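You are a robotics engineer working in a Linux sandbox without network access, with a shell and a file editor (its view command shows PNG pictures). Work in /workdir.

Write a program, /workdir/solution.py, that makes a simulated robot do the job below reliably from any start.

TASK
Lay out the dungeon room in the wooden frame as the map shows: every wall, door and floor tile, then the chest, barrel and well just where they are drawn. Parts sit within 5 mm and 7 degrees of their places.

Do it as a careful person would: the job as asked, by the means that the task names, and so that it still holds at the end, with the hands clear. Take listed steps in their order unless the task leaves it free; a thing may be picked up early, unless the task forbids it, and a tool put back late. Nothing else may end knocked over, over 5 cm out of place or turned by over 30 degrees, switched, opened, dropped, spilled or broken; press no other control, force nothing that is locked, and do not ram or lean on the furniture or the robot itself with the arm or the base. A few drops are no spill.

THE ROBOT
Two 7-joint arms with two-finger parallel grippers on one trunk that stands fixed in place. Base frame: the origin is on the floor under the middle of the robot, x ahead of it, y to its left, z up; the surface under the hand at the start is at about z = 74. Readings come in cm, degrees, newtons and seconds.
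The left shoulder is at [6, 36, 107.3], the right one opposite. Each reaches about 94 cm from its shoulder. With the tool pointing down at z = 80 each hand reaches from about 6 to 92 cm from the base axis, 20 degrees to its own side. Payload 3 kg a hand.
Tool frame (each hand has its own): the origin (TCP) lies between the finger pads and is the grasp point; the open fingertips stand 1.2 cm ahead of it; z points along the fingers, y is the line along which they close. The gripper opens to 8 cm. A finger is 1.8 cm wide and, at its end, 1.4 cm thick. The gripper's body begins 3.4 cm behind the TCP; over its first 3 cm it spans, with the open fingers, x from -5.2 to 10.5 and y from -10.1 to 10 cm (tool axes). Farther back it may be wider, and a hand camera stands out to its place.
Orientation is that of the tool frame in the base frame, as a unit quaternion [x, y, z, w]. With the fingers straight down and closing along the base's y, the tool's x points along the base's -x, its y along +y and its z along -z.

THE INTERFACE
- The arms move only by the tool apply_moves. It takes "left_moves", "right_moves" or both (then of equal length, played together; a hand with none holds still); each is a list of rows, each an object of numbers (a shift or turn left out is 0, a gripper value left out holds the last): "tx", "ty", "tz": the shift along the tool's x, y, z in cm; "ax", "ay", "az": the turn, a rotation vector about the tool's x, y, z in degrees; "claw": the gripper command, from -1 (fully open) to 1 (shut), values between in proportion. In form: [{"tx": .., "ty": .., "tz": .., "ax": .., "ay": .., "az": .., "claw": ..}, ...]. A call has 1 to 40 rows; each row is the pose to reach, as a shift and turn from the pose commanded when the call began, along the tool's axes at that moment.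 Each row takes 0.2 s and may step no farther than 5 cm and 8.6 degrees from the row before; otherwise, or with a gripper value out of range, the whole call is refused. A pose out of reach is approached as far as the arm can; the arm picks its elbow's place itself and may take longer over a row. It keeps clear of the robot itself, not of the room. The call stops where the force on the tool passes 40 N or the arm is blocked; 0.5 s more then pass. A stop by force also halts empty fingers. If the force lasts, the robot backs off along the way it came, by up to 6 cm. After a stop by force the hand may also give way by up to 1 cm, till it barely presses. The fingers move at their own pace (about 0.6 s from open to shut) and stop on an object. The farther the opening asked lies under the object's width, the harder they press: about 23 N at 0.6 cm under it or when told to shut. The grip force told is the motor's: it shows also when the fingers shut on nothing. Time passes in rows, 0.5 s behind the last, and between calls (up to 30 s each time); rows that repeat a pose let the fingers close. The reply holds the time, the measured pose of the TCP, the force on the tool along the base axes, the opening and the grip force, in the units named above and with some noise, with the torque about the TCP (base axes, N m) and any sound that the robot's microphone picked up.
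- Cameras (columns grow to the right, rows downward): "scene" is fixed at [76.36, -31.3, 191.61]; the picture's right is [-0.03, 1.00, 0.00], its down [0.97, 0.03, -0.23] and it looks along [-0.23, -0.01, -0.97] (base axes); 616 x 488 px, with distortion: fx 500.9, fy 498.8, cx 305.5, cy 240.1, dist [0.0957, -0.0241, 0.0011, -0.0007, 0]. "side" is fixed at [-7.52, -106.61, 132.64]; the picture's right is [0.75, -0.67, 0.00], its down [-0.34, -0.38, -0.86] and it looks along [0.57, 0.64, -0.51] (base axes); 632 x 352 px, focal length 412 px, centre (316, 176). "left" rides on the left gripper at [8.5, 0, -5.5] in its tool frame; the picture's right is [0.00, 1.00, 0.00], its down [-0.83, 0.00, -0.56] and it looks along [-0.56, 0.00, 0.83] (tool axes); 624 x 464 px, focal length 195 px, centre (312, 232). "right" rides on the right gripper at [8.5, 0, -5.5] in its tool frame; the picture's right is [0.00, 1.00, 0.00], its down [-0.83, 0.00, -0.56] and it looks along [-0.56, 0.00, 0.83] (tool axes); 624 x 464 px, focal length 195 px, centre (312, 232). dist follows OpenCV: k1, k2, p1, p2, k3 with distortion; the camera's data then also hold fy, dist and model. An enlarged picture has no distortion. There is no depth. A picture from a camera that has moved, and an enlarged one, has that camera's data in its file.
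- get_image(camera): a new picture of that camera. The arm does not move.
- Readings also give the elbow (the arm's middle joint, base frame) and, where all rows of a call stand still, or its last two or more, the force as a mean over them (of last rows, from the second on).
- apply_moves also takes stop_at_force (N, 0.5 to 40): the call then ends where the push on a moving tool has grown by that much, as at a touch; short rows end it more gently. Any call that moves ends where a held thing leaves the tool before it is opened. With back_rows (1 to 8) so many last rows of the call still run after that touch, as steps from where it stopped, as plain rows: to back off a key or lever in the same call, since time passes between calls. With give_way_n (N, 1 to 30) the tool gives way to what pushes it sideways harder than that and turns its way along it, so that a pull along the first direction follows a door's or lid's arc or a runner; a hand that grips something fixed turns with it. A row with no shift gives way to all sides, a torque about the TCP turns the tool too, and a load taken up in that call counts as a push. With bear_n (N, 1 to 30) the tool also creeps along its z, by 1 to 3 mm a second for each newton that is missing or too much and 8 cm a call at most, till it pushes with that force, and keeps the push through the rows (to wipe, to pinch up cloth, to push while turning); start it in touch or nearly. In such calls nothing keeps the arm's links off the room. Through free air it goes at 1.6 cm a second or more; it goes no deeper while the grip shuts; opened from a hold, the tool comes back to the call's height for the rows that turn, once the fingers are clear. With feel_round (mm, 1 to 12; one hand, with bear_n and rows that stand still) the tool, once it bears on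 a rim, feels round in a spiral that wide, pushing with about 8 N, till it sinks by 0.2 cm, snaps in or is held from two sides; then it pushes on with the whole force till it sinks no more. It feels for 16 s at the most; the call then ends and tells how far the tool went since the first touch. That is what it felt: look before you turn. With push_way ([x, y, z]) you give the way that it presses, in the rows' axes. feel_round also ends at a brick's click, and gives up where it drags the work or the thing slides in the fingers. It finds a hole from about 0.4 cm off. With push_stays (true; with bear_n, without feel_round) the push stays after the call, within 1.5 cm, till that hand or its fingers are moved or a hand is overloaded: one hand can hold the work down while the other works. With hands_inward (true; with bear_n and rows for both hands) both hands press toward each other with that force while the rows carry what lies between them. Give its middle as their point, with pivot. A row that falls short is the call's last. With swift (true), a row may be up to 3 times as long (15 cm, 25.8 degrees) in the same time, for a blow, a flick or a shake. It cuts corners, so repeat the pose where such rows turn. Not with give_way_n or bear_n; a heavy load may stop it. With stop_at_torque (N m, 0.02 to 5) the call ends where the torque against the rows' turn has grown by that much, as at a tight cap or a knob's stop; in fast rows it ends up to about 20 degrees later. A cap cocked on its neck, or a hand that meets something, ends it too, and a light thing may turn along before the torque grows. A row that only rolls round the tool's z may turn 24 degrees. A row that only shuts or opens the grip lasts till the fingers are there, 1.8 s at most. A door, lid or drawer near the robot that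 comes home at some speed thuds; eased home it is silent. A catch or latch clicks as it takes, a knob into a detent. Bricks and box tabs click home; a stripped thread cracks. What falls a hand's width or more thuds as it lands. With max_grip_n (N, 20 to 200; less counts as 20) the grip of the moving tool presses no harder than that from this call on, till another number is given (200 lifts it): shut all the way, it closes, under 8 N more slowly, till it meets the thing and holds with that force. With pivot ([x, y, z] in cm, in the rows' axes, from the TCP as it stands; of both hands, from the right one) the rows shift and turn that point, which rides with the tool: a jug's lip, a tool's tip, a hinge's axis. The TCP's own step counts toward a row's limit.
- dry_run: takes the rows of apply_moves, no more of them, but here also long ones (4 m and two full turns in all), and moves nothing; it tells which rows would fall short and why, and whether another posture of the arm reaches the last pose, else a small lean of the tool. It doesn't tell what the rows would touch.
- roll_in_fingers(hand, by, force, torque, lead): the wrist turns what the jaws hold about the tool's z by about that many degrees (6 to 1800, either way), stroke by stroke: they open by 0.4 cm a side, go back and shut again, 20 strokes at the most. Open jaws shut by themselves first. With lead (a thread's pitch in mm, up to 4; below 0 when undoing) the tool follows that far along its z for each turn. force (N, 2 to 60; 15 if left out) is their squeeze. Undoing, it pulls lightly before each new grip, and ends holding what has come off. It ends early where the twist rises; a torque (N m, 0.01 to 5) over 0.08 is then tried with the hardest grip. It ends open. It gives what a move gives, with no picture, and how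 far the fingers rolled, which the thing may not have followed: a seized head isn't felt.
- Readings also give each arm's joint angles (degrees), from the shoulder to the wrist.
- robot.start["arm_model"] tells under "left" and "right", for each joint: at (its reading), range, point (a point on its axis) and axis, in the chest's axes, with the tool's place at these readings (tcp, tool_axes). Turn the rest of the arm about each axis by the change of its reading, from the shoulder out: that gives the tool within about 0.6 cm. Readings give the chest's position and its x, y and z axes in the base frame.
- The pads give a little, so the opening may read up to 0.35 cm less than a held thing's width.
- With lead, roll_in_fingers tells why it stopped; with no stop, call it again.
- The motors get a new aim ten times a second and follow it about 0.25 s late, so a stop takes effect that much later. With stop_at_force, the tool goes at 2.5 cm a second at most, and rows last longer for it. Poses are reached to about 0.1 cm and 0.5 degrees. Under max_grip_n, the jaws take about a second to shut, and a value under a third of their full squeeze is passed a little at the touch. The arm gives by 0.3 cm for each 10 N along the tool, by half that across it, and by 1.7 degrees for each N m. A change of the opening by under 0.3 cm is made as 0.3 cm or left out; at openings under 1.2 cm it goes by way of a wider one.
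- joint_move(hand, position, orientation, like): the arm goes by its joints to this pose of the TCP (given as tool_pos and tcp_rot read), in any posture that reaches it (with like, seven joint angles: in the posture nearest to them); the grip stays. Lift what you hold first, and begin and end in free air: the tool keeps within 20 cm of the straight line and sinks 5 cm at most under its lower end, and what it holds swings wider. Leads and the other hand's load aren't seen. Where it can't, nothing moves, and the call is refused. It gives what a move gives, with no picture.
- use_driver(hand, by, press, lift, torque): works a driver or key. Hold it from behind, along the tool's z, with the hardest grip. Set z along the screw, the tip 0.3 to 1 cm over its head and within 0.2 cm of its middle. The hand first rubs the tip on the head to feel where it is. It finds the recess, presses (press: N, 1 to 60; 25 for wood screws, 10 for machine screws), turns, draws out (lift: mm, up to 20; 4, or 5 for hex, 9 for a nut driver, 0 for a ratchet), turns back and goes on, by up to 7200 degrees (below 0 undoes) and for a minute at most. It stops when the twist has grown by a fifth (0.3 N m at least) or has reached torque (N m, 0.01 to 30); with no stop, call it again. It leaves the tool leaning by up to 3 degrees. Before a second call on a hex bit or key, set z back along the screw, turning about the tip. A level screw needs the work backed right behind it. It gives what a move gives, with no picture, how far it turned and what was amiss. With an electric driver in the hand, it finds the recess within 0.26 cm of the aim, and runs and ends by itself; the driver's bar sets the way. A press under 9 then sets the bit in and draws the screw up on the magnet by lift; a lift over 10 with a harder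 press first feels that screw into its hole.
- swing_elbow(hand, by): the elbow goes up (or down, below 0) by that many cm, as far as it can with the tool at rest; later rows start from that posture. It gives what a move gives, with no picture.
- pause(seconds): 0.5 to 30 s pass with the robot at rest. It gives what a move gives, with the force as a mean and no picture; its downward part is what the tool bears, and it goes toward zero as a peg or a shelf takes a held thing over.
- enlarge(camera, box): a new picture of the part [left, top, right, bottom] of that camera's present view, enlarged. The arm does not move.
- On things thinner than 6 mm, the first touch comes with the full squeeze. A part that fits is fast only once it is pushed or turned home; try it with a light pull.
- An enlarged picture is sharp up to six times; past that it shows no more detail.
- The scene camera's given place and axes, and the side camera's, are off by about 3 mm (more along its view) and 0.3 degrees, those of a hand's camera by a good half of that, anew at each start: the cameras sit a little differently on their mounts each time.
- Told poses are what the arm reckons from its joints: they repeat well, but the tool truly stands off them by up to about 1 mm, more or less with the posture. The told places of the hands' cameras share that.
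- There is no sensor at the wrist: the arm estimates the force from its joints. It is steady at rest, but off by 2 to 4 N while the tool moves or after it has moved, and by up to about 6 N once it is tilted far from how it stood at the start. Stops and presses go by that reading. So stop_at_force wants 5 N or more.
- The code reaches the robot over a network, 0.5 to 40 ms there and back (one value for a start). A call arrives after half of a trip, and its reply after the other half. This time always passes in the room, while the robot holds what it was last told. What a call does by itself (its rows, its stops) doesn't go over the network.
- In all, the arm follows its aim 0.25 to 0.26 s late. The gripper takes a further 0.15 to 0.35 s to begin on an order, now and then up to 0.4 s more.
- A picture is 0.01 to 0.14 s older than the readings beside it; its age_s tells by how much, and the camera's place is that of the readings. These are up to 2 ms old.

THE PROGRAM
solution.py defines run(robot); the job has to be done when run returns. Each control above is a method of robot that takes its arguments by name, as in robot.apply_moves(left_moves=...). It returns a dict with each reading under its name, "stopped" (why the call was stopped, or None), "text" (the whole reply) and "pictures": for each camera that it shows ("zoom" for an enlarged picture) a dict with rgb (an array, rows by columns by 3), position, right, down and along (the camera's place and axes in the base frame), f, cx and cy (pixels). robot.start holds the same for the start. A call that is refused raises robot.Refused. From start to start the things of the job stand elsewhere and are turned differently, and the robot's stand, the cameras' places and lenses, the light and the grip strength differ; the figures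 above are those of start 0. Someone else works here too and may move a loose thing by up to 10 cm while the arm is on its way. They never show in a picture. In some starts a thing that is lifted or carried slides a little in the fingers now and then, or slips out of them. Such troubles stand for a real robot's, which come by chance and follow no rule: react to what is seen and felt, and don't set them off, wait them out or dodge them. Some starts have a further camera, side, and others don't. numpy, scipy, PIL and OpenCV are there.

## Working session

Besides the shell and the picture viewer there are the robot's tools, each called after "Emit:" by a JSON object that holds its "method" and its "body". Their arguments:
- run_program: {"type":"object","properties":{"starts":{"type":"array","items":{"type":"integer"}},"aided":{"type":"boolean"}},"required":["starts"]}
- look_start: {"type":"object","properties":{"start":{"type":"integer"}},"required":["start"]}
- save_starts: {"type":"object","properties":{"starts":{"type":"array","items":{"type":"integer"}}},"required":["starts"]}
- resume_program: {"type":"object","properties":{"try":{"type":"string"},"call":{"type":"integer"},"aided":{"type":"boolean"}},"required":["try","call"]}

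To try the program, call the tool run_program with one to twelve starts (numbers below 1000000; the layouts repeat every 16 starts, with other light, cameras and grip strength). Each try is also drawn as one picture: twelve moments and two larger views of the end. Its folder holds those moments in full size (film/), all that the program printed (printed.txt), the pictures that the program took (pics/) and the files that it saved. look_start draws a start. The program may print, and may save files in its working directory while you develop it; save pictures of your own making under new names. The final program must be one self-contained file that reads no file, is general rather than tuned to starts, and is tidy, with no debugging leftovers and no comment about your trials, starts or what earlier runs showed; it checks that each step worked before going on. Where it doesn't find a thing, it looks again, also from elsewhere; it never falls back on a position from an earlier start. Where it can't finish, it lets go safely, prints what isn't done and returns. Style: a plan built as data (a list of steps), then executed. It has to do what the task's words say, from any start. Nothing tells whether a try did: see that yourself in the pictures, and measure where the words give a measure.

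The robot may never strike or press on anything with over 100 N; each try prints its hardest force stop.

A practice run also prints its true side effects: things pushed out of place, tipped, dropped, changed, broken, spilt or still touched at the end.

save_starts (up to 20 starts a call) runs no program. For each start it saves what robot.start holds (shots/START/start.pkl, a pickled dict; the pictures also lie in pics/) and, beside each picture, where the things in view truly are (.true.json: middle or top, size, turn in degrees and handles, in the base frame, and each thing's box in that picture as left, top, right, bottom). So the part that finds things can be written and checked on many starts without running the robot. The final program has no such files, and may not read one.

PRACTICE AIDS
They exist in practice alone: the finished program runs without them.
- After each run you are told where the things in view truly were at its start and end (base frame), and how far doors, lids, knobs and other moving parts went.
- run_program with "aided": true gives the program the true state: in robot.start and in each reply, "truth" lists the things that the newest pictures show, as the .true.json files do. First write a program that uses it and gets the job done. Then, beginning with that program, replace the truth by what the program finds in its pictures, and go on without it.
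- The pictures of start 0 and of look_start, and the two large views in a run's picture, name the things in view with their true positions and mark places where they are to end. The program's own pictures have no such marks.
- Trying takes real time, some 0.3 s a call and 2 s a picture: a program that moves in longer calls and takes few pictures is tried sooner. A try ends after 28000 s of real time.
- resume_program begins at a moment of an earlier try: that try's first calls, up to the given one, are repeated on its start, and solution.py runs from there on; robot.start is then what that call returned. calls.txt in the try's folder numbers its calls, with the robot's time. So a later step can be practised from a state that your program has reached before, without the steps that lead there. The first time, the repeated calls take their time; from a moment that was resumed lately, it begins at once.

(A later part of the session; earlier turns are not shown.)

```bash
cd /workdir && wc -l src/*.py && cat src/k_work.py
```

```text
   157 src/a_base.py
   299 src/b_models.py
   128 src/c_arm.py
   162 src/d_view.py
   160 src/e_frame.py
   197 src/f_sight.py
    81 src/g_paint.py
    89 src/g_skin.py
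   146 src/g_stereo.py
   243 src/h_scene.py
   245 src/i_moves.py
   137 src/j_plan.py
   360 src/k_work.py
   149 src/l_job.py
  2553 total


# ---------------------------------------------------------------------------- looking and handling

def orient(arm, eye):
    """Find and measure the frame and the map. Returns the scene and what the map shows."""
    def look_from(pose, points=None):
        if stopped := arm.move(pose):
            raise Stuck(stopped)
        arm.square_elbow()
        return eye.look(points)

    for x, y in ((48, -36), (50, -22), (48, -50), (56, -36)):
        views = [look_from(hand_pose((x, y, TABLE_ABOUT + 28)))]
        frame = find_frame(views[0])
        if frame is not None:
            break
    else:
        raise Stuck("the frame was not found")
    rim = carried(frame, corners(grown(FRAME.blocks[0], 0.8)))
    for yaw, x, lean in ((-90, 0, 0), (0, -4, -28), (0, 0, 0), (90, 0, 0), (180, 0, 0)):
        views.append(look_from(frame @ hand_pose((x, 0, 14), yaw, lean), rim))
    for x, y, z in ((-5, 6, 29), (-9, 0, 27), (-7, 14, 27), (-7, -8, 30)):
        views.append(look_from(frame @ hand_pose((x, y, z), 0, 40)))
        frame, eye.correction, misfit = calibrate(views, frame)
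        board = find_board(views[-1])
        if board is not None and misfit < 0.6:
            view = eye.look(carried(board, PLAN_CORNERS * 1.15))
            board = find_board(view)
            if board is not None and (drawing := read_map(view, board)):
                return Scene(frame, board), drawing
    raise Stuck("the map could not be read")


@dataclass
class Hold:
    """A piece in the fingers."""
    piece: Body
    grasp: Grasp
    hand: np.ndarray        # the hand's pose in the piece's axes, as last seen
    skin: Skin = None


class Worker:
    """Looks at pieces and handles them, and keeps the scene up to date."""

    # Where the hand looks over the mat from: radius and bearing from the shoulder, turn and lean.
    LOOKOUTS = ([(34, bearing, 0, 0) for bearing in (-56, -28, 0, 28, 56)]
                + [(52, bearing, 0, 0) for bearing in (48, 18, -18, -48)]
                + [(64, -36, 0, 0), (64, 32, 0, 0)]
                + [(74, bearing, 180, -18) for bearing in (35, 17, -20, -38)])

    def __init__(self, arm, eye, scene):
        self.arm, self.eye, self.scene = arm, eye, scene
        self.planner = Planner(scene, arm)
        self.hold = None

    def lost(self, piece, what):
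        """Note that the piece has to be looked for. Returns the trouble to raise."""
        self.scene.lose(piece)
        return Trouble(f"the {piece.kind} {what}", piece.middle)

    # ---- moving

    def feel(self):
        """Keep the held piece with the hand, and notice when it is gone."""
        if hold := self.hold:
            hold.piece.pose = self.arm.pose @ inverse(hold.hand)
            if self.arm.opening < hold.grasp.width - 0.65 or self.arm.dropped:
                self.hold = None
                raise self.lost(hold.piece, "slipped out of the fingers")

    def press(self, *goals, **options):
        """Move where a stop is no trouble. Returns why it stopped early, or None."""
        stopped = self.arm.move(*goals, **options)
        self.feel()
        return stopped

    def move(self, *goals, **options):
        if stopped := self.press(*goals, **options):
            raise Trouble(stopped, self.arm.pose[:3, 3])

    def go(self, goal, opening=None):
        if self.arm.wound and not self.hold:
            self.travel(self.arm.home, opening)
            self.arm.unwind()
        self.travel(goal, opening)

    def travel(self, goal, opening):
        load = self.hold and self.hold.piece
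        poses = self.planner.route(goal, max(self.arm.opening, opening or 0), load)
        if poses is None:
            raise Trouble("there is no free way for the hand")
        self.move(*poses, opening=opening, step=2.8 if load else 4.5)
        self.arm.square_elbow()
        self.feel()

    def rise(self):
        """Go straight up till the fingers are over the walls."""
        clear = self.scene.table + FRAME_FLOOR + WALL_TOP + TIP + 0.8
        if self.arm.pose[2, 3] < clear:
            self.move(at_height(self.arm.pose, clear), step=1.5)

    # ---- looking

    def look_from(self, poses, points=None):
        """A view from the first of these poses that the hand can get to, or None."""
        for pose in poses:
            if self.planner.is_free(pose, 2.5) and self.planner.route(pose, WIDE_OPEN):
                self.go(pose, WIDE_OPEN)
                return self.eye.look(points)
        return None

    def close_up(self, piece, margin=1.0):
        return self.eye.look(carried(piece.pose, corners(grown(piece.form.bounds, margin))))

    def look_over_mat(self, shift):
        arm, table = self.arm, self.scene.table
        views = [self.look_from(hand_pose(arm.around(radius - back, bearing + shift, table + z),
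                                          bearing + shift + turn, lean)
                                for back, z in ((0, 26), (4, 30)))
                 for radius, bearing, turn, lean in self.LOOKOUTS]
        return [view for view in views if view]

    def look_at_faces(self, piece, side):
        """A view in which a face of the piece's wall shows, or None."""
        return self.look_from(piece.pose @ upright(yaw=side * yaw) @ hand_pose((x, 0, 13), 0, lean)
                              for x, lean in ((-1, 0), (2, -15), (-6, 20), (7, -35))
                              for yaw in (90, 60, -90, -120))

    def inspect(self, place):
        """Measure the heights around a place from three sides, and revise the scene by them."""
        arm, relief = self.arm, Relief(self.scene.table)
        bearing = arm.bearing(place)
        radius = np.clip(length((place - arm.shoulder)[:2]), 34, 70)
        turns = sorted((-90, 20, 130), reverse=bool(arm.roll(arm.pose) > 0))
        for turn in turns:
            first = self.look_from(hand_pose(arm.around(radius - back, bearing, relief.table + 16 + up),
                                             bearing + turn)
                                   for back, up in ((0, 0), (3, 1), (6, 2), (10, 4), (15, 6)))
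            if first:
                middle, views = arm.pose, [first]
                for x, y in ((-1.0, 1.75), (-1.0, -1.75), (2.0, 0.0)):
                    self.move(middle @ shifted(x, y))
                    views.append(self.eye.look())
                relief.add(views)
        if relief.views:
            self.scene.revise(relief, place)

    def confirm(self, piece, view):
        """See that the piece, and those by it, stand as they are thought to."""
        scene, before = self.scene, piece.pose
        if scene.fit(piece, [view], (0.5, 0.25, 0.15)) < 0.55:
            piece.pose = before
            if not piece.inspected:
                raise self.lost(piece, "is not where it was seen")
        elif not piece.inspected and (spot := scene.surprise(view, piece.place)) is not None:
            piece.inspected = True
            raise Trouble(f"something by the {piece.kind} has moved", spot)

    def look_at_held(self):
        view = self.close_up(self.hold.piece)
        self.feel()
        return view

    def shifted_too_far(self):
        self.press(self.arm.pose)
        return Trouble(f"the {self.hold.piece.kind} has shifted too far in the fingers")

    def watch(self):
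        """See how the held tile lies in the fingers now."""
        hold, view = self.hold, self.look_at_held()
        pose, likeness = hold.skin.find(view, hold.piece, *Skin.IN_FINGERS)
        if likeness < Skin.ALIKE:
            raise self.shifted_too_far()
        hold.piece.pose, hold.hand = pose, inverse(pose) @ view.hand

    def find_again(self, piece, skin):
        """See where a piece that was let go lies now."""
        pose, likeness = skin.find(self.close_up(piece), piece, *Skin.LET_GO)
        if likeness < Skin.ALIKE:
            raise self.lost(piece, "is not where it was left")
        piece.pose = pose

    # ---- handling

    def take(self, piece, grasp):
        arm, scene = self.arm, self.scene
        self.go(self.planner.backed_off(piece.pose @ grasp.before), grasp.opening)
        if scene.on_mat(piece):
            self.confirm(piece, self.eye.look())
        piece.inspected, hand = False, piece.pose @ grasp.before
        above = self.planner.backed_off(hand)
        if not (stopped := arm.move(above, above, hand, stop_at_force=10)):
            arm.grip(0)
        if stopped or not -0.45 < arm.opening - grasp.width < 0.35:
            arm.grip(grasp.opening)
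            arm.move(above, step=1.5)
            raise self.lost(piece, "was not between the fingers")
        scene.loose.remove(piece)
        self.hold = Hold(piece, grasp, grasp.pose)
        if not grasp.square:
            self.feel()

    def memorise(self):
        """Measure the piece that was just gripped on the mat, and note how it looks."""
        hold = self.hold
        view = self.close_up(hold.piece)
        if self.scene.fit(hold.piece, [view], (0.4, 0.2, 0.1)) < 0.55:
            self.let_go()
            raise self.lost(hold.piece, "is not gripped as planned")
        hold.hand, hold.skin = inverse(hold.piece.pose) @ view.hand, Skin(view, hold.piece)

    def let_go(self):
        hold, self.hold = self.hold, None
        self.scene.loose.append(hold.piece)
        self.arm.grip(min(hold.grasp.width + 0.8, WIDE_OPEN))
        self.rise()

    def seat(self, way, bias):
        """Bring the held piece down a way into the frame. Returns whether it sits at the end."""
        hold = self.hold
        self.watch()
        if length(turn_of(inverse(hold.grasp.pose) @ hold.hand)) > 20 or not self.planner.allows(hold, way):
            raise self.shifted_too_far()
        far, near, low, last = (shifted(*bias * way.outward) @ pose for pose in way.hands(hold.hand))
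        self.press(far, far, near, near, low, low, last, raised(last, -0.08), step=0.3, stop_at_force=9)
        self.watch()
        return hold.piece.is_at(way.poses[-1], 0.3, 0.22, 4.0)

    def put_tile(self, way):
        """Set the held tile into the frame, let it go and see that it stays."""
        hold, piece = self.hold, self.hold.piece
        self.memorise()
        self.go(way.hands(hold.hand)[0])
        for bias in (0.03, 0.13, -0.07, 0.2):
            if self.seat(way, bias):
                break
            far = way.hands(hold.hand)[0]
            self.move(*[at_height(self.arm.pose, far[2, 3])] * 2, far, step=0.5)
        else:
            raise Trouble(f"the {piece.kind} does not go down", piece.place)
        self.let_go()
        piece.pose = upright(*piece.place[:2], way.level, yaw_of(piece.pose))
        self.find_again(piece, hold.skin)

    def put_prop(self, way):
        """Stand the held prop in the room, let it go and see where it stays."""
        hold, prop = self.hold, self.hold.piece
        self.memorise()
        above, *_, last = way.hands(hold.hand)
        self.go(above)
        colours = self.scene.colours(prop, [self.look_at_held()])
        if colours.overlap(prop.pose, colours.views) < Colours.ALIKE <= colours.fitted(prop.pose)[0]:
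            raise self.shifted_too_far()
        self.press(above, above, raised(last, -0.08), step=0.3, stop_at_force=9)
        self.let_go()
        prop.pose = way.poses[-1]
        overlap, prop.pose = self.scene.colours(prop, [self.close_up(prop, 2.0)]).fitted(prop.pose)
        if overlap < Colours.ALIKE or not prop.is_at(way.poses[-1], *IN_PLACE):
            raise self.lost(prop, "does not stand where it was left")

    def put_down(self, way):
        """Lower the held piece onto the mat, let it go and see how it stands."""
        piece, (above, last) = self.hold.piece, way.hands(self.hold.hand)
        self.go(above)
        self.press(raised(last, -0.3), step=0.25, stop_at_force=8)
        self.let_go()
        piece.pose = way.poses[-1]
        if tilt_of(piece.pose) > 1:
            raise self.lost(piece, "is let go on its edge or side")
        self.confirm(piece, self.close_up(piece, 2.5))

    def carry_out(self, move):
        try:
            self.take(move.piece, move.grasp)
            put_in = self.put_prop if move.piece.kind in PROPS else self.put_tile
            (put_in if move.way.precise else self.put_down)(move.way)
        except Trouble:
            self.planner.setbacks[move.piece, move.grasp.approach] += 1
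            raise

    def set_aside(self, piece):
        """Carry the piece to a free spot, else drag it; or first move what is in the way of that."""
        blocked = []
        while blocked.count(piece) < 2:
            move = piece not in blocked and self.planner.move_aside(piece) or self.planner.drag(piece)
            if not move:
                break
            if not move.blockers:
                return self.drag(move) if isinstance(move, Drag) else self.carry_out(move)
            blocked.append(piece)
            piece = move.blockers[0]
        raise self.lost(piece, "cannot be taken where it lies")

    def drag(self, drag):
        piece, before = drag.piece, drag.piece.middle
        self.go(self.planner.backed_off(drag.hand), 0)
        if self.scene.on_mat(piece):
            self.confirm(piece, self.eye.look())
        hand = shifted(*piece.middle - before) @ drag.hand
        above = self.planner.backed_off(hand)
        self.move(above, above, raised(hand, 0.6), stop_at_force=10)
        self.press(raised(hand, -0.6), step=0.1, stop_at_force=6)
        hand = raised(self.arm.pose, -0.12)
        self.press(hand, hand, shifted(*drag.shift) @ hand, step=0.4, stop_at_force=20)
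        piece.pose = shifted(*(self.arm.pose - hand)[:2, 3]) @ piece.pose
        self.move(raised(self.arm.pose, 0.6), self.planner.backed_off(self.arm.pose), step=1.0)
        raise self.lost(piece, "was dragged, as it could not be taken where it lay")

    def lay_down(self):
        """Put the held piece on a free spot of the mat, as near to upright as the hand allows."""
        piece = self.hold.piece
        for landing in landings(piece):
            ways = sorted(self.planner.ways_aside(piece, landing),
                          key=lambda way: way.cost + length(turn_of(inverse(piece.pose) @ way.poses[0])) / 90)
            for way in ways:
                if hand_tilt(way.hands(self.hold.hand)[0]) < 62 and self.planner.allows(self.hold, way):
                    return self.put_down(way)
        self.put_down_here()
        raise self.lost(piece, "found no room on the mat")

    def put_down_here(self):
        """Lower the held piece till it meets something, and let it go."""
        self.press(raised(self.arm.pose, self.scene.table - self.hold.piece.bottom),
                   step=0.25, stop_at_force=6)
        self.let_go()

    def push(self, tile, goal):
        """Slide a floor tile with the fingertips, along the side on which it is farthest off.

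        One that rides on a neighbour is pushed off it, by its raised edge and from over the walls.
        """
        rides, miss = tilt_of(tile.pose) > 5, goal[:3, 3] - tile.place
        direction = max((side * goal[:3, axis] for axis in (0, 1) for side in (-1, 1)),
                        key=(tile.pose[:3, 2] if rides else miss).dot)
        height, run_up, beyond = (1.45, 1.2, 0.3) if rides else (0.25, 0.6, 0.0)
        tips = tile.place - direction * (HALF + 0.9) + (miss[2] + height + TIP) * UP
        shift = direction * (direction @ miss + beyond)
        for turn in (0, 180):
            yaw = np.degrees(np.arctan2(direction[1], direction[0])) + turn
            start, end = hand_pose(tips - run_up * direction, yaw), hand_pose(tips + shift, yaw)
            blockers = self.scene.blockers(hands([start], 1.5), -0.1)
            if blockers is not None and self.arm.leeway(start) > 0:
                break
        else:
            raise self.lost(tile, "cannot be pushed where it lies")
        if blockers:
            return self.set_aside(blockers[0])
        self.go(raised(start, 3.0), 1.5)
        skin = Skin(self.close_up(tile), tile)
        self.move(start, stop_at_force=10)
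        self.press(end, step=0.25, stop_at_force=10)
        back = shifted(*-0.4 * direction) @ self.arm.pose
        self.move(back, back, raised(back, 3.0), step=1.0)
        tile.pose = shifted(*(shift - miss)[:2]) @ goal @ upright(
            yaw=90 * round(yaw_of(inverse(goal) @ tile.pose) / 90))
        if rides:
            raise Trouble(f"the {tile.kind} rode on its neighbour", tile.place)
        self.find_again(tile, skin)
```

```bash
cd /workdir && cat src/l_job.py src/j_plan.py
```

```text
# ---------------------------------------------------------------------------- executing the plan

class Job:
    """Always does the first step of the plan that is not done; a step may come undone again."""

    def __init__(self, worker, plan):
        self.worker, self.scene, self.plan = worker, worker.scene, plan
        self.lays = [step for step in plan if isinstance(step, Lay)]
        self.pieces = {}            # for each Lay, the piece that was put there
        self.doubts = []            # places that have to be inspected
        self.tried, self.finished = set(), set()
        self.attempts = Counter()   # for each step, while so many pieces are laid
        self.actions = {Recover: self.recover, Survey: self.survey, Tidy: self.tidy, Lay: self.lay,
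                        Push: self.push, KeepInReach: self.keep_in_reach, Check: self.check}

    def is_done(self, step):
        match step:
            case Recover():
                return not (self.worker.hold or self.doubts)
            case Survey():
                return not self.wanted() - self.stock()
            case Tidy():
                return not self.scene.astray()
            case Lay():
                return self.pieces.get(step) in self.scene.laid
            case Push(lay):
                return self.is_done(lay) and self.pieces[lay].is_at(self.goal(lay), 0.36, 0.3, 5)
        return step in self.finished

    def undone(self):
        return [step for step in self.plan if not self.is_done(step)]

    def goal(self, lay):
        return self.scene.in_frame(lay.place)

    def wanted(self):
        return Counter(lay.kind for lay in self.lays if not self.is_done(lay))

    def stock(self):
        return Counter(piece.kind for piece in self.scene.loose)

    def execute(self):
        while undone := self.undone():
            step = undone[0]
            self.tried.add(step)
            self.attempts[step, len(self.scene.laid)] += 1
            if self.attempts[step, len(self.scene.laid)] > step.patience:
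                raise Stuck(f"{step} failed too often")
            try:
                self.actions[type(step)](step)
            except (Trouble, self.worker.arm.robot.Refused) as trouble:
                print(f"{step}: {trouble}")
                if getattr(trouble, "place", None) is not None:
                    self.doubts.append(trouble.place)
            self.accept()

    def accept(self):
        """Count the pieces as laid that are seen to lie where a step has tried to put them."""
        for lay in self.lays:
            bounds = (FINGER_ROOM + 1, 0.7, 15) if Push(lay) in self.plan else IN_PLACE
            for piece in self.scene.loose:
                if (lay in self.tried and not self.is_done(lay) and piece.kind == lay.kind
                        and piece.is_at(self.goal(lay), *bounds)):
                    self.scene.loose.remove(piece)
                    self.scene.laid.append(piece)
                    self.pieces = {other: own for other, own in self.pieces.items() if own is not piece}
                    self.pieces[lay] = piece

    def recover(self, _):
        if self.worker.hold:
            return self.worker.lay_down()
        self.worker.rise()
        place = self.doubts[0]
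        self.doubts = [other for other in self.doubts if length((other - place)[:2]) > 6]
        self.worker.inspect(place)

    def survey(self, step):
        """Look over the whole mat, and again at what is unclear; inspect what may be missing."""
        worker, scene = self.worker, self.scene
        views = worker.look_over_mat((0, 6, -6)[(self.attempts[step, len(scene.laid)] - 1) % 3])
        for side in (1, -1, 0):
            scene.recognise(views)
            missing, surplus = self.wanted() - self.stock(), self.stock() - self.wanted()
            unclear = [piece for piece in scene.loose if piece.kind is None or piece.doubtful
                       or (side < 0 and missing and piece.kind in surplus)]
            if not side or not (unclear or missing):
                break
            views += filter(None, [worker.look_at_faces(piece, side) for piece in unclear])
        if missing:
            strangers = joined(sorted((piece for piece in scene.loose if piece.kind == kind),
                                      key=attrgetter("match"))[:count] for kind, count in surplus.items())
            scene.loose = [piece for piece in scene.loose if piece not in strangers]
            scene.lost = [Body(FORMS[kind], np.eye(4), kind) for kind in missing.elements()]
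            self.doubts += [piece.place for piece in strangers or [scene.frame]]

    def tidy(self, _):
        self.worker.set_aside(max(self.scene.astray(), key=attrgetter("bottom")))

    def lay(self, step):
        worker = self.worker
        pieces = [piece for piece in self.scene.loose if piece.kind == step.kind]
        move = worker.planner.best_move(pieces, ways_in(step, self.scene))
        if move is None:
            worker.set_aside(max(pieces, key=lambda piece: worker.arm.leeway(hand_pose(piece.place))))
        elif move.blockers:
            worker.set_aside(move.blockers[0])
        else:
            worker.carry_out(move)

    def push(self, step):
        self.worker.push(self.pieces[step.lay], self.goal(step.lay))

    def keep_in_reach(self, step):
        finished = Scene(self.scene.frame.pose, self.scene.board.pose)
        finished.laid = [Body(FORMS[lay.kind], self.goal(lay)) for lay in self.lays if lay.kind not in PROPS]
        planner = Planner(finished, self.worker.arm)
        prop = next(piece for piece in self.scene.loose if piece.kind == step.kind)
        if planner.best_move([prop], planner.ways_aside(prop)):
            self.finished.add(step)
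        else:
            self.worker.set_aside(prop)

    def check(self, step):
        for prop in [piece for piece in self.scene.laid if piece.kind in PROPS]:
            self.scene.lose(prop)
        self.worker.inspect(self.scene.frame.place)
        self.accept()
        if self.undone()[0] == step:
            self.finished.add(step)


def run(robot):
    arm, job = Arm(robot, "right"), None
    try:
        other = Arm(robot, "left")
        other.move(hand_pose((32, min(other.pose[1, 3], 20), 112)), hand_pose((30, 34, 112)))
        eye = Eye(robot, arm)
        scene, drawing = orient(arm, eye)
        job = Job(Worker(arm, eye, scene), build_plan(drawing))
        job.execute()
        print("The room is laid out.")
    except (Stuck, robot.Refused) as reason:
        print(f"Stopped: {reason}. Not done:", "; ".join(map(str, job.undone())) if job else "everything")
    with suppress(Trouble, robot.Refused):
        if job and job.worker.hold:
            job.worker.put_down_here()
    arm.move(at_height(arm.pose, max(arm.pose[2, 3], TABLE_ABOUT + 16)), hand_pose((45, -36, 102)))


# ---------------------------------------------------------------------------- the plan

PITCH = TILE - 0.02         # tiles are laid edge to edge about the middle of the frame
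FINGER_ROOM = 2.2           # the last floor tile is set down this far out, then pushed home
IN_PLACE = (0.38, 0.3, 5.5)  # how far off its place a piece may seem: sideways, upward, turned


class Step:
    patience = 10               # how often it is tried before the job is given up


@dataclass(frozen=True)
class Recover(Step):
    """Empty the hand and look closely wherever something went wrong."""
    patience = 30

    def __str__(self):
        return "recovering"


@dataclass(frozen=True)
class Survey(Step):
    """Find the pieces on the mat."""
    patience = 4

    def __str__(self):
        return "finding the pieces"


@dataclass(frozen=True)
class Tidy(Step):
    """Stand the pieces that have fallen on the mat again."""

    def __str__(self):
        return "picking up what fell"


@dataclass(frozen=True)
class KeepInReach(Step):
    """Move a prop if the finished walls would stand in the way of taking it."""
    kind: str

    def __str__(self):
        return f"keeping the {self.kind} in reach"


@dataclass(frozen=True)
class Lay(Step):
    """Put a piece of this kind at (x, y, z, yaw) of the frame."""
    kind: str
    place: tuple
    outward: tuple = (0, 0)     # from where a tile comes up against those before it
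    aside: tuple = (0.0, 0.0)   # how far off its place it is set down, to be pushed from there

    def __str__(self):
        return f"the {self.kind} at ({self.place[0]:.1f}, {self.place[1]:.1f})"


@dataclass(frozen=True)
class Push(Step):
    """Slide a floor tile home if it lies off its place or rides on a neighbour."""
    lay: Lay

    def __str__(self):
        return f"pushing {self.lay} home"


@dataclass(frozen=True)
class Check(Step):
    """Look over all that has been laid so far."""
    what: str

    def __str__(self):
        return f"checking {self.what}"


def tile_at(drawing, row, column, aside=(0.0, 0.0)):
    """The step that lays the tile of one cell."""
    middle = np.array([row, column]) - (CELLS - 1) / 2
    border = np.where(np.abs(middle) > CELLS / 2 - 1, np.sign(middle), 0)
    door = (row, column) in drawing.doors
    facing = np.degrees(np.arctan2(border[1], border[0]))
    if border.all():
        kind, yaw = "door corner" if door else "corner", facing - 135
    elif border.any():
        kind, yaw = "door" if door else "wall", facing - 90
    else:
        kind, yaw = "grate" if (row, column) in drawing.grates else "flagstone", 0.0
    return Lay(kind, (*middle * PITCH, 0.0, yaw), tuple(np.sign(middle)), aside)


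def build_plan(drawing):
    """Floor first, while the fingers still fit beside it; then sides, corners and props."""
    floor = [(2, 2), (2, 1), (1, 2), (1, 1, (0.0, -FINGER_ROOM))]
    sides = [(3, 1), (3, 2), (2, 0), (1, 0), (2, 3), (1, 3), (0, 1), (0, 2)]
    corner_cells = [(3, 0), (3, 3), (0, 0), (0, 3)]
    return [Recover(), Survey(), Tidy(),
            *joined((lay, Push(lay)) for lay in (tile_at(drawing, *cell) for cell in floor)),
            Check("the floor"),
            *(KeepInReach(kind) for kind in PROPS),
            *(tile_at(drawing, *cell) for cell in sides + corner_cells),
            Check("the walls"),
            *(Lay(kind, (x, y, PAVING, yaw)) for kind in PROPS for x, y, yaw in [drawing.props[kind]]),
            Check("the room")]


def ways_in(step, scene):
    """The ways to bring a piece into the frame: from outside, low, and against its neighbours."""
    def out(pose, offset):
        return shifted(*scene.frame.pose[:3, :2] @ offset) @ pose

    def tipped(pose, rise, angle):
        return raised(pose, rise) @ about((0, -HALF, 0), shifted(turn=(angle, 0, 0)))

    form, outward = FORMS[step.kind], np.array(step.outward, float)
    offsets = [(2.0, 2.0), (0.45, 2.0), (2.0, 0.45)] if form in (STRAIGHT, CORNER) else []
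    ways = []
    for turn in range(0, 360, form.period or 90):
        place = out(scene.in_frame(step.place), step.aside) @ upright(yaw=turn)
        if form is STRAIGHT:
            # Tipped inward, its floor meets the tiles inside while its wall still clears the rim.
            ends = [(tipped(place, 0.5, max(angle, 5)), tipped(place, 0, angle), angle / 4)
                    for angle in (0, 2.5, 5, 8)]
        else:
            # A corner skims the rim, so that its floor pushes its neighbours instead of landing on them.
            ends = [(raised(place, RIM + 0.07 if form is CORNER else 0.35), place, 0.0)]
        for (low, last, cost), offset in itertools.product(
                ends, offsets + [(0.45, 0.45), (0.45, 0.0), (0.0, 0.45), (0.0, 0.0)]):
            far = out(at_height(low, place[2, 3] + RIM + HEADROOM + 0.1), outward * offset)
            near = out(low, outward * np.minimum(offset, 0.45))
            inner = carried(near, form.probes + 0.3 * np.sign(form.probes) * (1, 1, 0))
            if all(piece.gap_to(inner) > -0.12 for piece in scene.laid):
                ways.append(Way([far, near, low, last], cost + (4 - sum(offset)) / 5 + 2 * offset.count(0),
                                out(np.eye(4), outward)[:3, 3], place[2, 3]))
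    return ways
```

```bash
cd /workdir && cat runs/026_start70/log.txt | cut -c1-260 | head -120
```

```text
[26 p7] STEP #0 finding the pieces j [-22. -15.  36.] off [0.06 0.04 0.02]
[84 p22] recognise 89s 19 wall(60.3,-5.2,-84) door(29.3,-58.2,-49) door corner(66.4,-71.8,18) wall(51.8,-10.4,-57) corner(50.2,-82.1,64) corner(62.0,-15.8,-48) wall(39.2,-33.4,146) wall(62.4,-60.3,91) corner(83.5,-74.2,112) flagstone(39.9,-21.2,-1) grate(39.7,
[84 p22] recognise 46s 19 wall(60.3,-5.2,-84) door(29.3,-58.2,-49) door corner(66.4,-71.8,18) wall(51.8,-10.4,-57) corner(50.2,-82.1,64) corner(62.0,-15.8,-48) wall(39.2,-33.4,146) wall(62.4,-60.3,91) corner(83.5,-74.2,112) flagstone(39.9,-21.2,-1) grate(39.7,
[84 p22] recognise 36s 19 wall(60.3,-5.2,-84) door(29.3,-58.2,-49) door corner(66.4,-71.8,18) wall(51.8,-10.4,-57) corner(50.2,-82.1,64) corner(62.0,-15.8,-48) wall(39.2,-33.4,146) wall(62.4,-60.3,91) corner(83.5,-74.2,112) flagstone(39.9,-21.2,-1) grate(39.7,
[84 p22] STEP #1 recovering j [-45.  30.   8.] off [-0.07 -0.08 -0.02]
[142 p34]   through []
[142 p34]  REVISE 4s at [90.2 -6.4 74.1] [23, 27, 31] ['wall(0.0,0.0,0.0 y0 t0)->(90.4,-6.3,74.1 y122 t0)'] lost []
[142 p34] STEP #2 the flagstone at (2.5, 2.5) j [ 37.  39. -20.] off [-0.   -0.05 -0.  ]
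[142 p34]  MOVE flagstone (39.9,-21.2,74.1 y-1 t0) hand [ 0. -0. 89.] -> (63.7,-34.6,75.0 y-0 t0) [ 0. -0. 90.] w5.08 c0.0 s0,0 way0.6 
[154 p35]   fit 1.00 moved [ 0.03 -0.02 -0.23]
[160 p35]   grip 0 -> 4.98 29.6 [1.4, 0.1, 1.4]
[160 p36]   fit 0.91 moved [ 0.06  0.02 -0.03]
[164 p36]   STOP stopped in row 17 (right hand): the held thing left the tool; the commanded pose is now the measured one [ 64.11 -34.18  78.39] [-1.3, 0.0, -1.0] 3.67
[164 p36] TROUBLE the flagstone slipped out of the fingers [ 64.06 -34.17  77.28]
[164 p36] STEP #3 recovering j [ 0. 33.  1.] off [-0.08  0.01 -0.04]
[191 p48]   through []
[191 p48]  REVISE 3s at [ 64.1 -34.2  77.3] [37, 41, 45] ['flagstone(64.2,-34.2,77.0 y-0 t0)->(62.3,-33.4,74.9 y-89 t3)'] lost []
[191 p48] STEP #4 pushing the flagstone at (2.5, 2.5) home j [ 25.  20. -21.] off [-0.01 -0.08 -0.01]
[206 p50]   skin 0.91 in hand axes [-0.37 -0.14  0.31 -0.   -0.   -1.59] at [  2.89   3.71  -0.31   0.    -0.   -88.41]
[206 p50] STEP #5 pushing the flagstone at (2.5, 2.5) home j [ 6. 27. -3.] off [-0.01  0.02  0.  ]
[216 p52]   skin 0.83 in hand axes [-0.04 -0.08  0.37  0.    0.   -1.7 ] at [  2.92   2.49  -0.37  -0.01  -0.   -88.3 ]
[216 p52] STEP #6 pushing the flagstone at (2.5, 2.5) home j [ 25.  34. -19.] off [-0.01 -0.02  0.  ]
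[232 p54]   skin 0.97 in hand axes [ 0.34 -0.1   0.42 -0.   -0.   -1.65] at [  2.87   2.48  -0.42  -0.     0.01 -88.35]
[232 p54] STEP #7 pushing the flagstone at (2.5, 2.5) home j [-21.  39.  22.] off [-0.04 -0.09 -0.01]
[240 p56]   skin 0.95 in hand axes [ 0.29 -0.22  0.48  0.   -0.   -1.59] at [  2.83   2.6   -0.48  -0.     0.01 -88.41]
[240 p56] STEP #8 pushing the flagstone at (2.5, 2.5) home j [-21.  39.  23.] off [-0.1  -0.07 -0.02]
[248 p58]   skin 0.97 in hand axes [ 0.24 -0.01  0.51  0.   -0.   -1.59] at [  2.77   2.5   -0.51  -0.     0.01 -88.41]
[248 p58] STEP #9 pushing the flagstone at (2.5, 2.5) home j [-12.  37.  14.] off [-0.07 -0.07  0.01]
[256 p60]   skin 0.97 in hand axes [ 0.19 -0.12  0.55  0.    0.   -1.64] at [  2.72   2.51  -0.56   0.01   0.   -88.36]
[256 p60] STEP #10 pushing the flagstone at (2.5, 2.5) home j [-14.  37.  15.] off [-0.09 -0.08 -0.03]
[263 p62]   skin 0.95 in hand axes [ 0.1  -0.16  0.59  0.    0.   -1.6 ] at [  2.64   2.57  -0.59   0.    -0.01 -88.4 ]
[263 p62] STEP #11 pushing the flagstone at (2.5, 2.5) home j [-14.  37.  15.] off [-0.09 -0.06  0.01]
[270 p64]   skin 0.97 in hand axes [ 0.03 -0.07  0.7   0.   -0.   -1.55] at [  2.57   2.53  -0.7   -0.     0.01 -88.45]
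[270 p64] STEP #12 pushing the flagstone at (2.5, 2.5) home j [-13.  37.  14.] off [-0.09 -0.06 -0.02]
[278 p66]   skin 0.98 in hand axes [ 0.04 -0.13  0.72  0.    0.   -1.54] at [  2.58   2.55  -0.72  -0.01  -0.   -88.46]
[278 p66] STEP #13 pushing the flagstone at (2.5, 2.5) home j [-14.  37.  15.] off [-0.08 -0.05 -0.02]
[285 p68]   skin 0.95 in hand axes [ 0.06 -0.19  0.69  0.    0.   -1.5 ] at [  2.59   2.64  -0.69  -0.01   0.   -88.5 ]
[292 p68] real time 529 peak MB 343
```

```bash
cd /workdir && cat src/g_skin.py src/h_scene.py
```

```text
# ---------------------------------------------------------------------------- following a piece

def first_hits(piece, origin, rays):
    """Where rays from one point first meet the piece, in its own axes; nan where they miss."""
    origin, rays = carried(inverse(piece.pose), origin), rays @ piece.pose[:3, :3]
    nearest = np.full(len(rays), np.nan)
    for planes in piece.form.planes:
        slopes = rays @ planes[:, :3].T
        reach = -(planes[:, :3] @ origin + planes[:, 3]) / np.where(slopes == 0, 1e-9, slopes)
        entry = np.where(slopes < 0, reach, -np.inf).max(1)
        leave = np.where(slopes >= 0, reach, np.inf).min(1)
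        nearest = np.fmin(nearest, np.where(entry < leave, entry, np.nan))
    return origin + nearest[:, None] * rays


class Skin:
    """The look of a piece, from a picture in which its pose is known, to find it again by."""

    COARSE, FINE = 0.14, 0.05       # the sizes of the detail that is compared
    ALIKE = 0.2
    # The motions to try, in the hand's axes, and which part of them seldom happens.
    IN_FINGERS = lattice(spaced(-1.4, 1.4, 0.2), [0], spaced(-0.8, 1.8, 0.2),
                         [0], spaced(-30, 30, 3), [0]), 0
    LET_GO = lattice(spaced(-0.6, 0.6, 0.2), spaced(-0.6, 0.6, 0.2), spaced(-0.4, 0.8, 0.4),
                     [0], [0], spaced(-8, 8, 4)), 2

    def __init__(self, view, piece):
        self.scale = view.scale(piece.place)
        mask = cv2.erode(view.cover(piece.solids), disc(0.08 * self.scale)) * view.clear
        pixels = np.argwhere(mask > 0)[:, ::-1].astype(float)
        pixels = np.random.default_rng(0).permutation(pixels)[:2500]
        points = first_hits(piece, view.place, view.rays(pixels))
        looks = [sample(self.features(view, piece, size), pixels) for size in (self.COARSE, self.FINE)]
        valid = np.isfinite(np.hstack([points, *looks])).all(1)
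        self.points = points[valid]
        self.looks = {self.COARSE: looks[0][valid], self.FINE: looks[1][valid]}

    @staticmethod
    def features(view, piece, size):
        """Local contrast and colour, which change little with the light; nan behind the hand."""
        red, green, blue = view.logs
        sigma = size * view.scale(piece.place)
        grey = (red + green + blue) / 3
        layers = [grey - blurred(grey, 2.5 * sigma + 3), 0.6 * (red - green), 0.6 * (blue - green)]
        features = blurred(np.dstack(layers), sigma)
        features[view.clear == 0] = np.nan
        return features

    def find(self, view, piece, motions, seldom):
        """The piece's pose among these motions in the hand's axes, and how alike it looks there."""
        def posed(motion):
            return view.hand @ shifted(*motion[:3], motion[3:]) @ inverse(view.hand) @ piece.pose

        def errors(poses, size, count):
            points = np.array([carried(pose, self.points[:count]) for pose in poses])
            return sample(features[size], view.project(points), np.nan) - self.looks[size][:count]

        def unlikeness(poses, size, count):
            squares = np.minimum((errors(poses, size, count) ** 2).sum(-1) / spreads[size], 3.0)
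            return np.nan_to_num(squares, nan=1.2).mean(-1)

        def refined(motion, free):
            steps = np.diag([0.03, 0.03, 0.03, 0.5, 0.5, 0.5])[free]
            for size, count in [(self.COARSE, 800)] * 6 + [(self.FINE, 2500)] * 6:
                probes = np.vstack([np.zeros(6), steps, -steps])
                here, *around = errors([posed(motion + probe) for probe in probes], size, count)
                slopes = np.subtract(*np.split(np.array(around), 2)) / 2
                valid = np.isfinite(slopes.sum(0) + here).all(-1)
                weights = 1 / np.sqrt(1 + 4 * (here[valid] ** 2).sum(-1, keepdims=True) / spreads[size])
                slopes = (slopes[:, valid] * weights).reshape(len(steps), -1)
                normal = slopes @ slopes.T
                change = np.linalg.solve(normal + (1e-3 * normal.trace() + 1e-9) * np.eye(len(steps)),
                                         slopes @ (here[valid] * weights).ravel())
                motion = motion - np.clip(change, -6, 6) @ steps
            return motion

        spreads = {size: looks[:, 0].var() + 1e-3 for size, looks in self.looks.items()}
        features = {size: self.features(view, piece, size) for size in self.looks}
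        rough = unlikeness([posed(motion) for motion in motions], self.COARSE, 300)
        free, usual = np.ptp(motions, axis=0) > 0, np.abs(motions[:, seldom]) < 1e-6
        found = [refined(motion, free & (np.arange(6) != seldom))
                 for motion in (np.zeros(6), motions[usual][rough[usual].argmin()])]
        found += [refined(motion, free) for motion in motions[np.argsort(rough)[:2]]]
        scores = unlikeness([posed(motion) for motion in found], self.FINE, 2500)
        best = np.argmin(scores + [0.01 * length(motion[:3]) + 0.25 * min(abs(motion[seldom]), 0.4)
                                   for motion in found])
        return posed(found[best]), 1 - scores[best] / 1.5


# ---------------------------------------------------------------------------- the scene

class Scene:
    """What stands where, and what the hand would touch there."""

    def __init__(self, frame, board):
        self.frame, self.board = Body(FRAME, frame, "frame"), Body(MAP, board, "map")
        self.loose, self.laid, self.lost = [], [], []

    @property
    def table(self):
        return self.frame.place[2] - FRAME_FLOOR

    @property
    def bodies(self):
        return [self.frame, self.board, *self.laid, *self.loose]

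    def in_frame(self, place):
        return self.frame.pose @ upright(*place)

    def on_mat(self, piece):
        return abs(piece.bottom - self.table) < 0.02 and any(
            rest[2, :3] @ piece.pose[2, :3] > 0.9999 for rest in piece.form.rests)

    def astray(self):
        """The loose pieces that do not stand upright on the mat."""
        return [piece for piece in self.loose if tilt_of(piece.pose) > 1 or not self.on_mat(piece)]

    def lose(self, piece):
        """Note that the piece is somewhere about its pose, but no longer known to be there."""
        for pieces in (self.loose, self.laid, self.lost):
            if piece in pieces:
                pieces.remove(piece)
        if piece.kind:
            self.lost.append(piece)

    def known(self, view, others=()):
        """1 where the view would show the mat if no loose piece but the others lay there."""
        bodies = [self.frame, self.board, *self.laid, *others]
        hidden = cv2.dilate(view.cover(joined(body.solids for body in bodies)), disc(2))
        return view.clear * view.over_mat * (1 - hidden)

    def recognise(self, views):
        """Find the pieces that stand on the mat anew."""
        astray = self.astray()
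        masked = [(view, self.known(view, astray)) for view in views]
        found = recognise(masked, Hull(masked, MAT_LOW, MAT_HIGH, self.table))
        self.loose, self.lost = astray + found, []
        for piece in found:
            showing = [view for view in views if view.shows(piece.place)]
            piece.match = self.fit(piece, showing, (0.25, 0.15))
            piece.kind = kind_of(piece, showing, self.besides(piece) + self.laid + [self.board])

    def settled(self, piece):
        """The piece's pose, put exactly on the mat if it very nearly rests there."""
        pose = piece.pose
        if not piece.form.period:
            pose = pose @ upright(yaw=np.degrees(np.arctan2(-pose[2, 0], pose[2, 1])))
        rest = max(piece.form.rests, key=lambda rest: rest[2, :3] @ pose[2, :3])
        level = Body(piece.form, upright(yaw=yaw_of(pose @ inverse(rest))) @ rest)
        level.pose = shifted(*(piece.middle - level.middle)[:2], self.table - level.bottom) @ level.pose
        fits = (tilt_of(pose @ inverse(rest)) < (7 if piece.kind not in PROPS else 20)
                and abs(level.middle[2] - piece.middle[2]) < 0.35
                and self.frame.gap_to(carried(level.pose, piece.form.probes)) > 0)
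        return level.pose if fits else pose

    def best_guess(self, piece, relief, place):
        """How well the relief near the place shows a lost piece, and in which pose."""
        views = [(view, self.known(view, self.loose)) for view in relief.views]
        blank = [np.zeros(view.solid.shape, np.uint8) for view in relief.views]
        merits = [(-np.inf, None)]
        for guess, heap in relief.guesses(piece, self.bodies, place):
            guess.pose = self.settled(guess)
            if self.on_mat(guess):
                fit_piece(guess, views, (0.4, 0.2))
            merits.append((relief.merit(guess, heap, self.bodies) - 0.06 * len(piece.form.faces[0])
                           + explained(guess, views, blank) / GRAIN ** 2 / len(views), guess))
        return max(merits, key=first_item)

    def level_under(self, point):
        column = point - np.outer(np.arange(0, point[2] - self.table, 0.02), UP)
        solid = np.min([body.gaps_to(column) for body in self.bodies], 0) < 0
        return column[solid, 2].max(initial=self.table)

    def colours(self, prop, views, place=None):
        others = [body for body in self.bodies if body is not prop]
        return Colours(prop, views, others, prop.place if place is None else place)

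    def search_by_colour(self, prop, views, place):
        """How well the views show a lost prop near the place, and in which pose."""
        colours = self.colours(prop, views, place)
        guesses = joined(colours.guesses(spot, self.level_under(spot))
                         for spot in colours.spots(place, self.table))
        resting = sorted(((overlap + 0.015 * (tilt_of(pose) < 1) + 0.06 * prop.is_at(pose, 0.6, 0.3, 12), pose)
                          for overlap, pose in map(colours.fitted, guesses)), key=first_item)[-3:]
        leaning = [colours.fitted(pose, ANY_WAY) for _, pose in resting]
        return max(resting + [(overlap - 0.1, pose) for overlap, pose in leaning],
                   key=first_item, default=(0, None))

    def found(self, piece, pose):
        piece.pose, piece.inspected = pose, True
        self.lost.remove(piece)
        self.loose.append(piece)

    def revise(self, relief, place):
        """Give up the poses that the relief contradicts, and find the lost pieces in it."""
        for piece in self.laid + self.loose:
            if length(piece.place - place) < 20 and relief.contradicts(piece):
                self.lose(piece)
        while props := [prop for prop in self.lost if prop.kind in PROPS]:
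            overlap, pose, prop = max(((*self.search_by_colour(prop, relief.views, place), prop)
                                       for prop in props), key=first_item)
            if overlap < Colours.ALIKE:
                break
            self.found(prop, pose)
        while stones := [piece for piece in self.lost if piece.form not in (CHEST, BARREL)]:
            merit, guess, piece = max(((*self.best_guess(piece, relief, place), piece)
                                       for piece in stones), key=first_item)
            if merit < 0:
                break
            guess.pose = relief.right_way_up(guess)
            if tilt_of(guess.pose) < 1:
                piece.kind = kind_of(guess, relief.views, self.bodies[1:]) or piece.kind
            self.found(piece, guess.pose)
        for tile, pose in self.riders(relief):
            self.lose(tile)
            self.found(tile, pose)

    def riders(self, relief):
        """The laid tiles that have one edge up on a neighbour, each with its pose."""
        top = self.frame.place[2] + PAVING
        points = relief.points[np.abs(relief.points[:, 2] - top - 0.4) < 1.0]
        over = points * (1, 1, 0) + (top + 0.6) * UP
        points = points[np.all([body.gaps_to(over) > 0.5 for body in self.bodies], 0)]
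        tiles = [tile for tile in self.laid if tile.kind not in PROPS]
        paving = joined(points[tile.gaps_to(points * (1, 1, 0) + top * UP) < 0.2, 2] for tile in tiles)

        def rise(side):
            x, y, _ = carried(inverse(side), points).T
            strip = points[(np.abs(x - 1.4) < 0.9) & (np.abs(y) < 2.3), 2]
            return np.percentile(strip, 25) - np.median(paving) if len(strip) > 25 else 0

        tipped = shifted(0.25) @ about((-HALF, 0, 0), shifted(turn=(0, -np.degrees(PAVING / TILE), 0)))
        sides = [max((tile.pose @ upright(yaw=yaw) for yaw in range(0, 360, 90)), key=rise) for tile in tiles]
        return [(tile, side @ tipped @ inverse(side) @ tile.pose)
                for tile, side in zip(tiles, sides) if rise(side) > 0.38]

    def besides(self, piece):
        return [other for other in self.loose if other is not piece]

    def fit(self, piece, views, reaches):
        usable = [(view, self.known(view, self.besides(piece))) for view in views]
        return fit_piece(piece, usable, reaches)

    def surprise(self, view, place):
        """A spot near the place where the view does not show what is thought to be there, or None."""
        scale = view.scale(place)
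        expected = view.cover(joined(piece.solids for piece in self.loose))
        extra = (view.solid > 0.5) & (cv2.dilate(expected, disc(0.5 * scale)) == 0)
        missing = (view.solid < 0.5) & (cv2.erode(expected, disc(0.4 * scale)) > 0)
        wrong = np.uint8((extra | missing) & (self.known(view) > 0))
        for blob in blobs(cv2.morphologyEx(wrong, cv2.MORPH_OPEN, disc(0.2 * scale)), 20):
            spot = view.on_level(np.argwhere(blob).mean(0)[::-1], self.table + 1)
            if length(spot - place) < 20 and blob.sum() > 0.8 * view.scale(spot) ** 2:
                return spot
        return None

    def blockers(self, bodies, margin=0.0, ignore=None):
        """The loose pieces that any of the bodies touches; None if one touches something fixed.

        A positive margin asks for that much room at least; a negative one forgives that much.
        """
        def room(usual):
            return max(usual, margin) if margin > 0 else usual + margin

        fixed = [(self.board, 0.5), (self.frame, 0.1)] + [(piece, 0.2) for piece in self.laid]
        for body in bodies:
            if body.edges[:, 2].min() < self.table + room(0.12):
                return None
            if any(body.touches(other, room(usual)) for other, usual in fixed):
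                return None
        return [piece for piece in self.besides(ignore)
                if any(body.touches(piece, room(0.35)) for body in bodies)]

    def free_spots(self, piece, arm):
        """Places on the mat with room for the hand around them, the best first."""
        spots = np.array([arm.around(radius, bearing, self.table) for radius, bearing
                          in lattice(spaced(33, 70, 3), spaced(-60, 60, 4))])
        spots = spots[(spots[:, 0] > MAT_LOW[0] + 10) & (spots[:, 1] > MAT_LOW[1] + 14)
                      & (spots[:, 1] < MAT_HIGH[1] - 14)]
        bodies = [self.frame, self.board, *self.besides(piece)]
        room = np.array([min(body.gap_to(spot[None] + UP) for body in bodies) for spot in spots])
        merit = np.minimum(room, 11.0) - 0.08 * length(spots - piece.place)
        merit[(room < 5) | (length(spots - piece.place) < 5)] = -np.inf
        return spots[spread_out(spots, merit, 8, 3)]


class Terrain:
    """The height of everything on the table, as a map in which all things are a little wider."""

    LOW, HIGH, STEP, COARSE = np.array([0.0, -120.0]), np.array([114.0, 48.0]), 0.25, 6
    NEIGHBOURS = [(1, 0), (0, 1), (1, 1), (1, -1), (2, 1), (1, 2), (2, -1), (1, -2)]

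    def __init__(self, bodies, floor):
        self.heights = np.full(((self.HIGH - self.LOW) / self.STEP).astype(int), floor, np.float32)
        points = np.vstack([carried(body.pose, body.form.shell) for body in bodies])
        np.maximum.at(self.heights, self.cells(points), points[:, 2].astype(np.float32))
        self.heights = cv2.dilate(self.heights, disc(0.75 / self.STEP))

    def cells(self, points):
        cells = np.round((points[:, :2] - self.LOW) / self.STEP).astype(int)
        return tuple(np.clip(cells, 0, np.subtract(self.heights.shape, 1)).T)

    def room_under(self, points):
        return (points[:, 2] - self.heights[self.cells(points)]).min()

    def track(self, ends, level, hand_over, arm):
        """A smooth line over the table between two points, around what rises above the level.

        What travels is about a tile wide at the bottom, and a hand wide from hand_over up.
        """
        step = self.STEP * self.COARSE
        coarse = self.heights[::self.COARSE, ::self.COARSE]
        climb = np.maximum(cv2.dilate(coarse, disc(3)), cv2.dilate(coarse, disc(7)) - hand_over) - level
        places = self.LOW + step * lattice(*map(np.arange, coarse.shape))
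        radii = length(places - arm.shoulder[:2])
        costs = (1 + 0.8 * np.maximum(climb.ravel(), 0) + np.maximum(np.abs(radii - 51) - 21, 0)
                 + 3 * np.maximum(MAT_LOW[0] + 8 - places[:, 0], 0))
        nodes = np.arange(coarse.size).reshape(coarse.shape)[:-2, 2:-2].ravel()
        onward = nodes + np.dot(self.NEIGHBOURS, (coarse.shape[1], 1))[:, None]
        weights = length(self.NEIGHBOURS)[:, None] * (costs[nodes] + costs[onward])
        graph = coo_matrix((weights.ravel(), (np.tile(nodes, len(onward)), onward.ravel())),
                           (coarse.size,) * 2)
        first, last = (length(places - end[:2]).argmin() for end in ends)
        before = dijkstra(graph, False, last, return_predecessors=True)[1]
        chain = [first]
        while before[chain[-1]] >= 0:
            chain.append(before[chain[-1]])
        line = np.vstack([ends[0][:2], places[chain[1:-1]], ends[1][:2]])
        line[1:-1] = (line[:-2] + 2 * line[1:-1] + line[2:]) / 4
        return line
```

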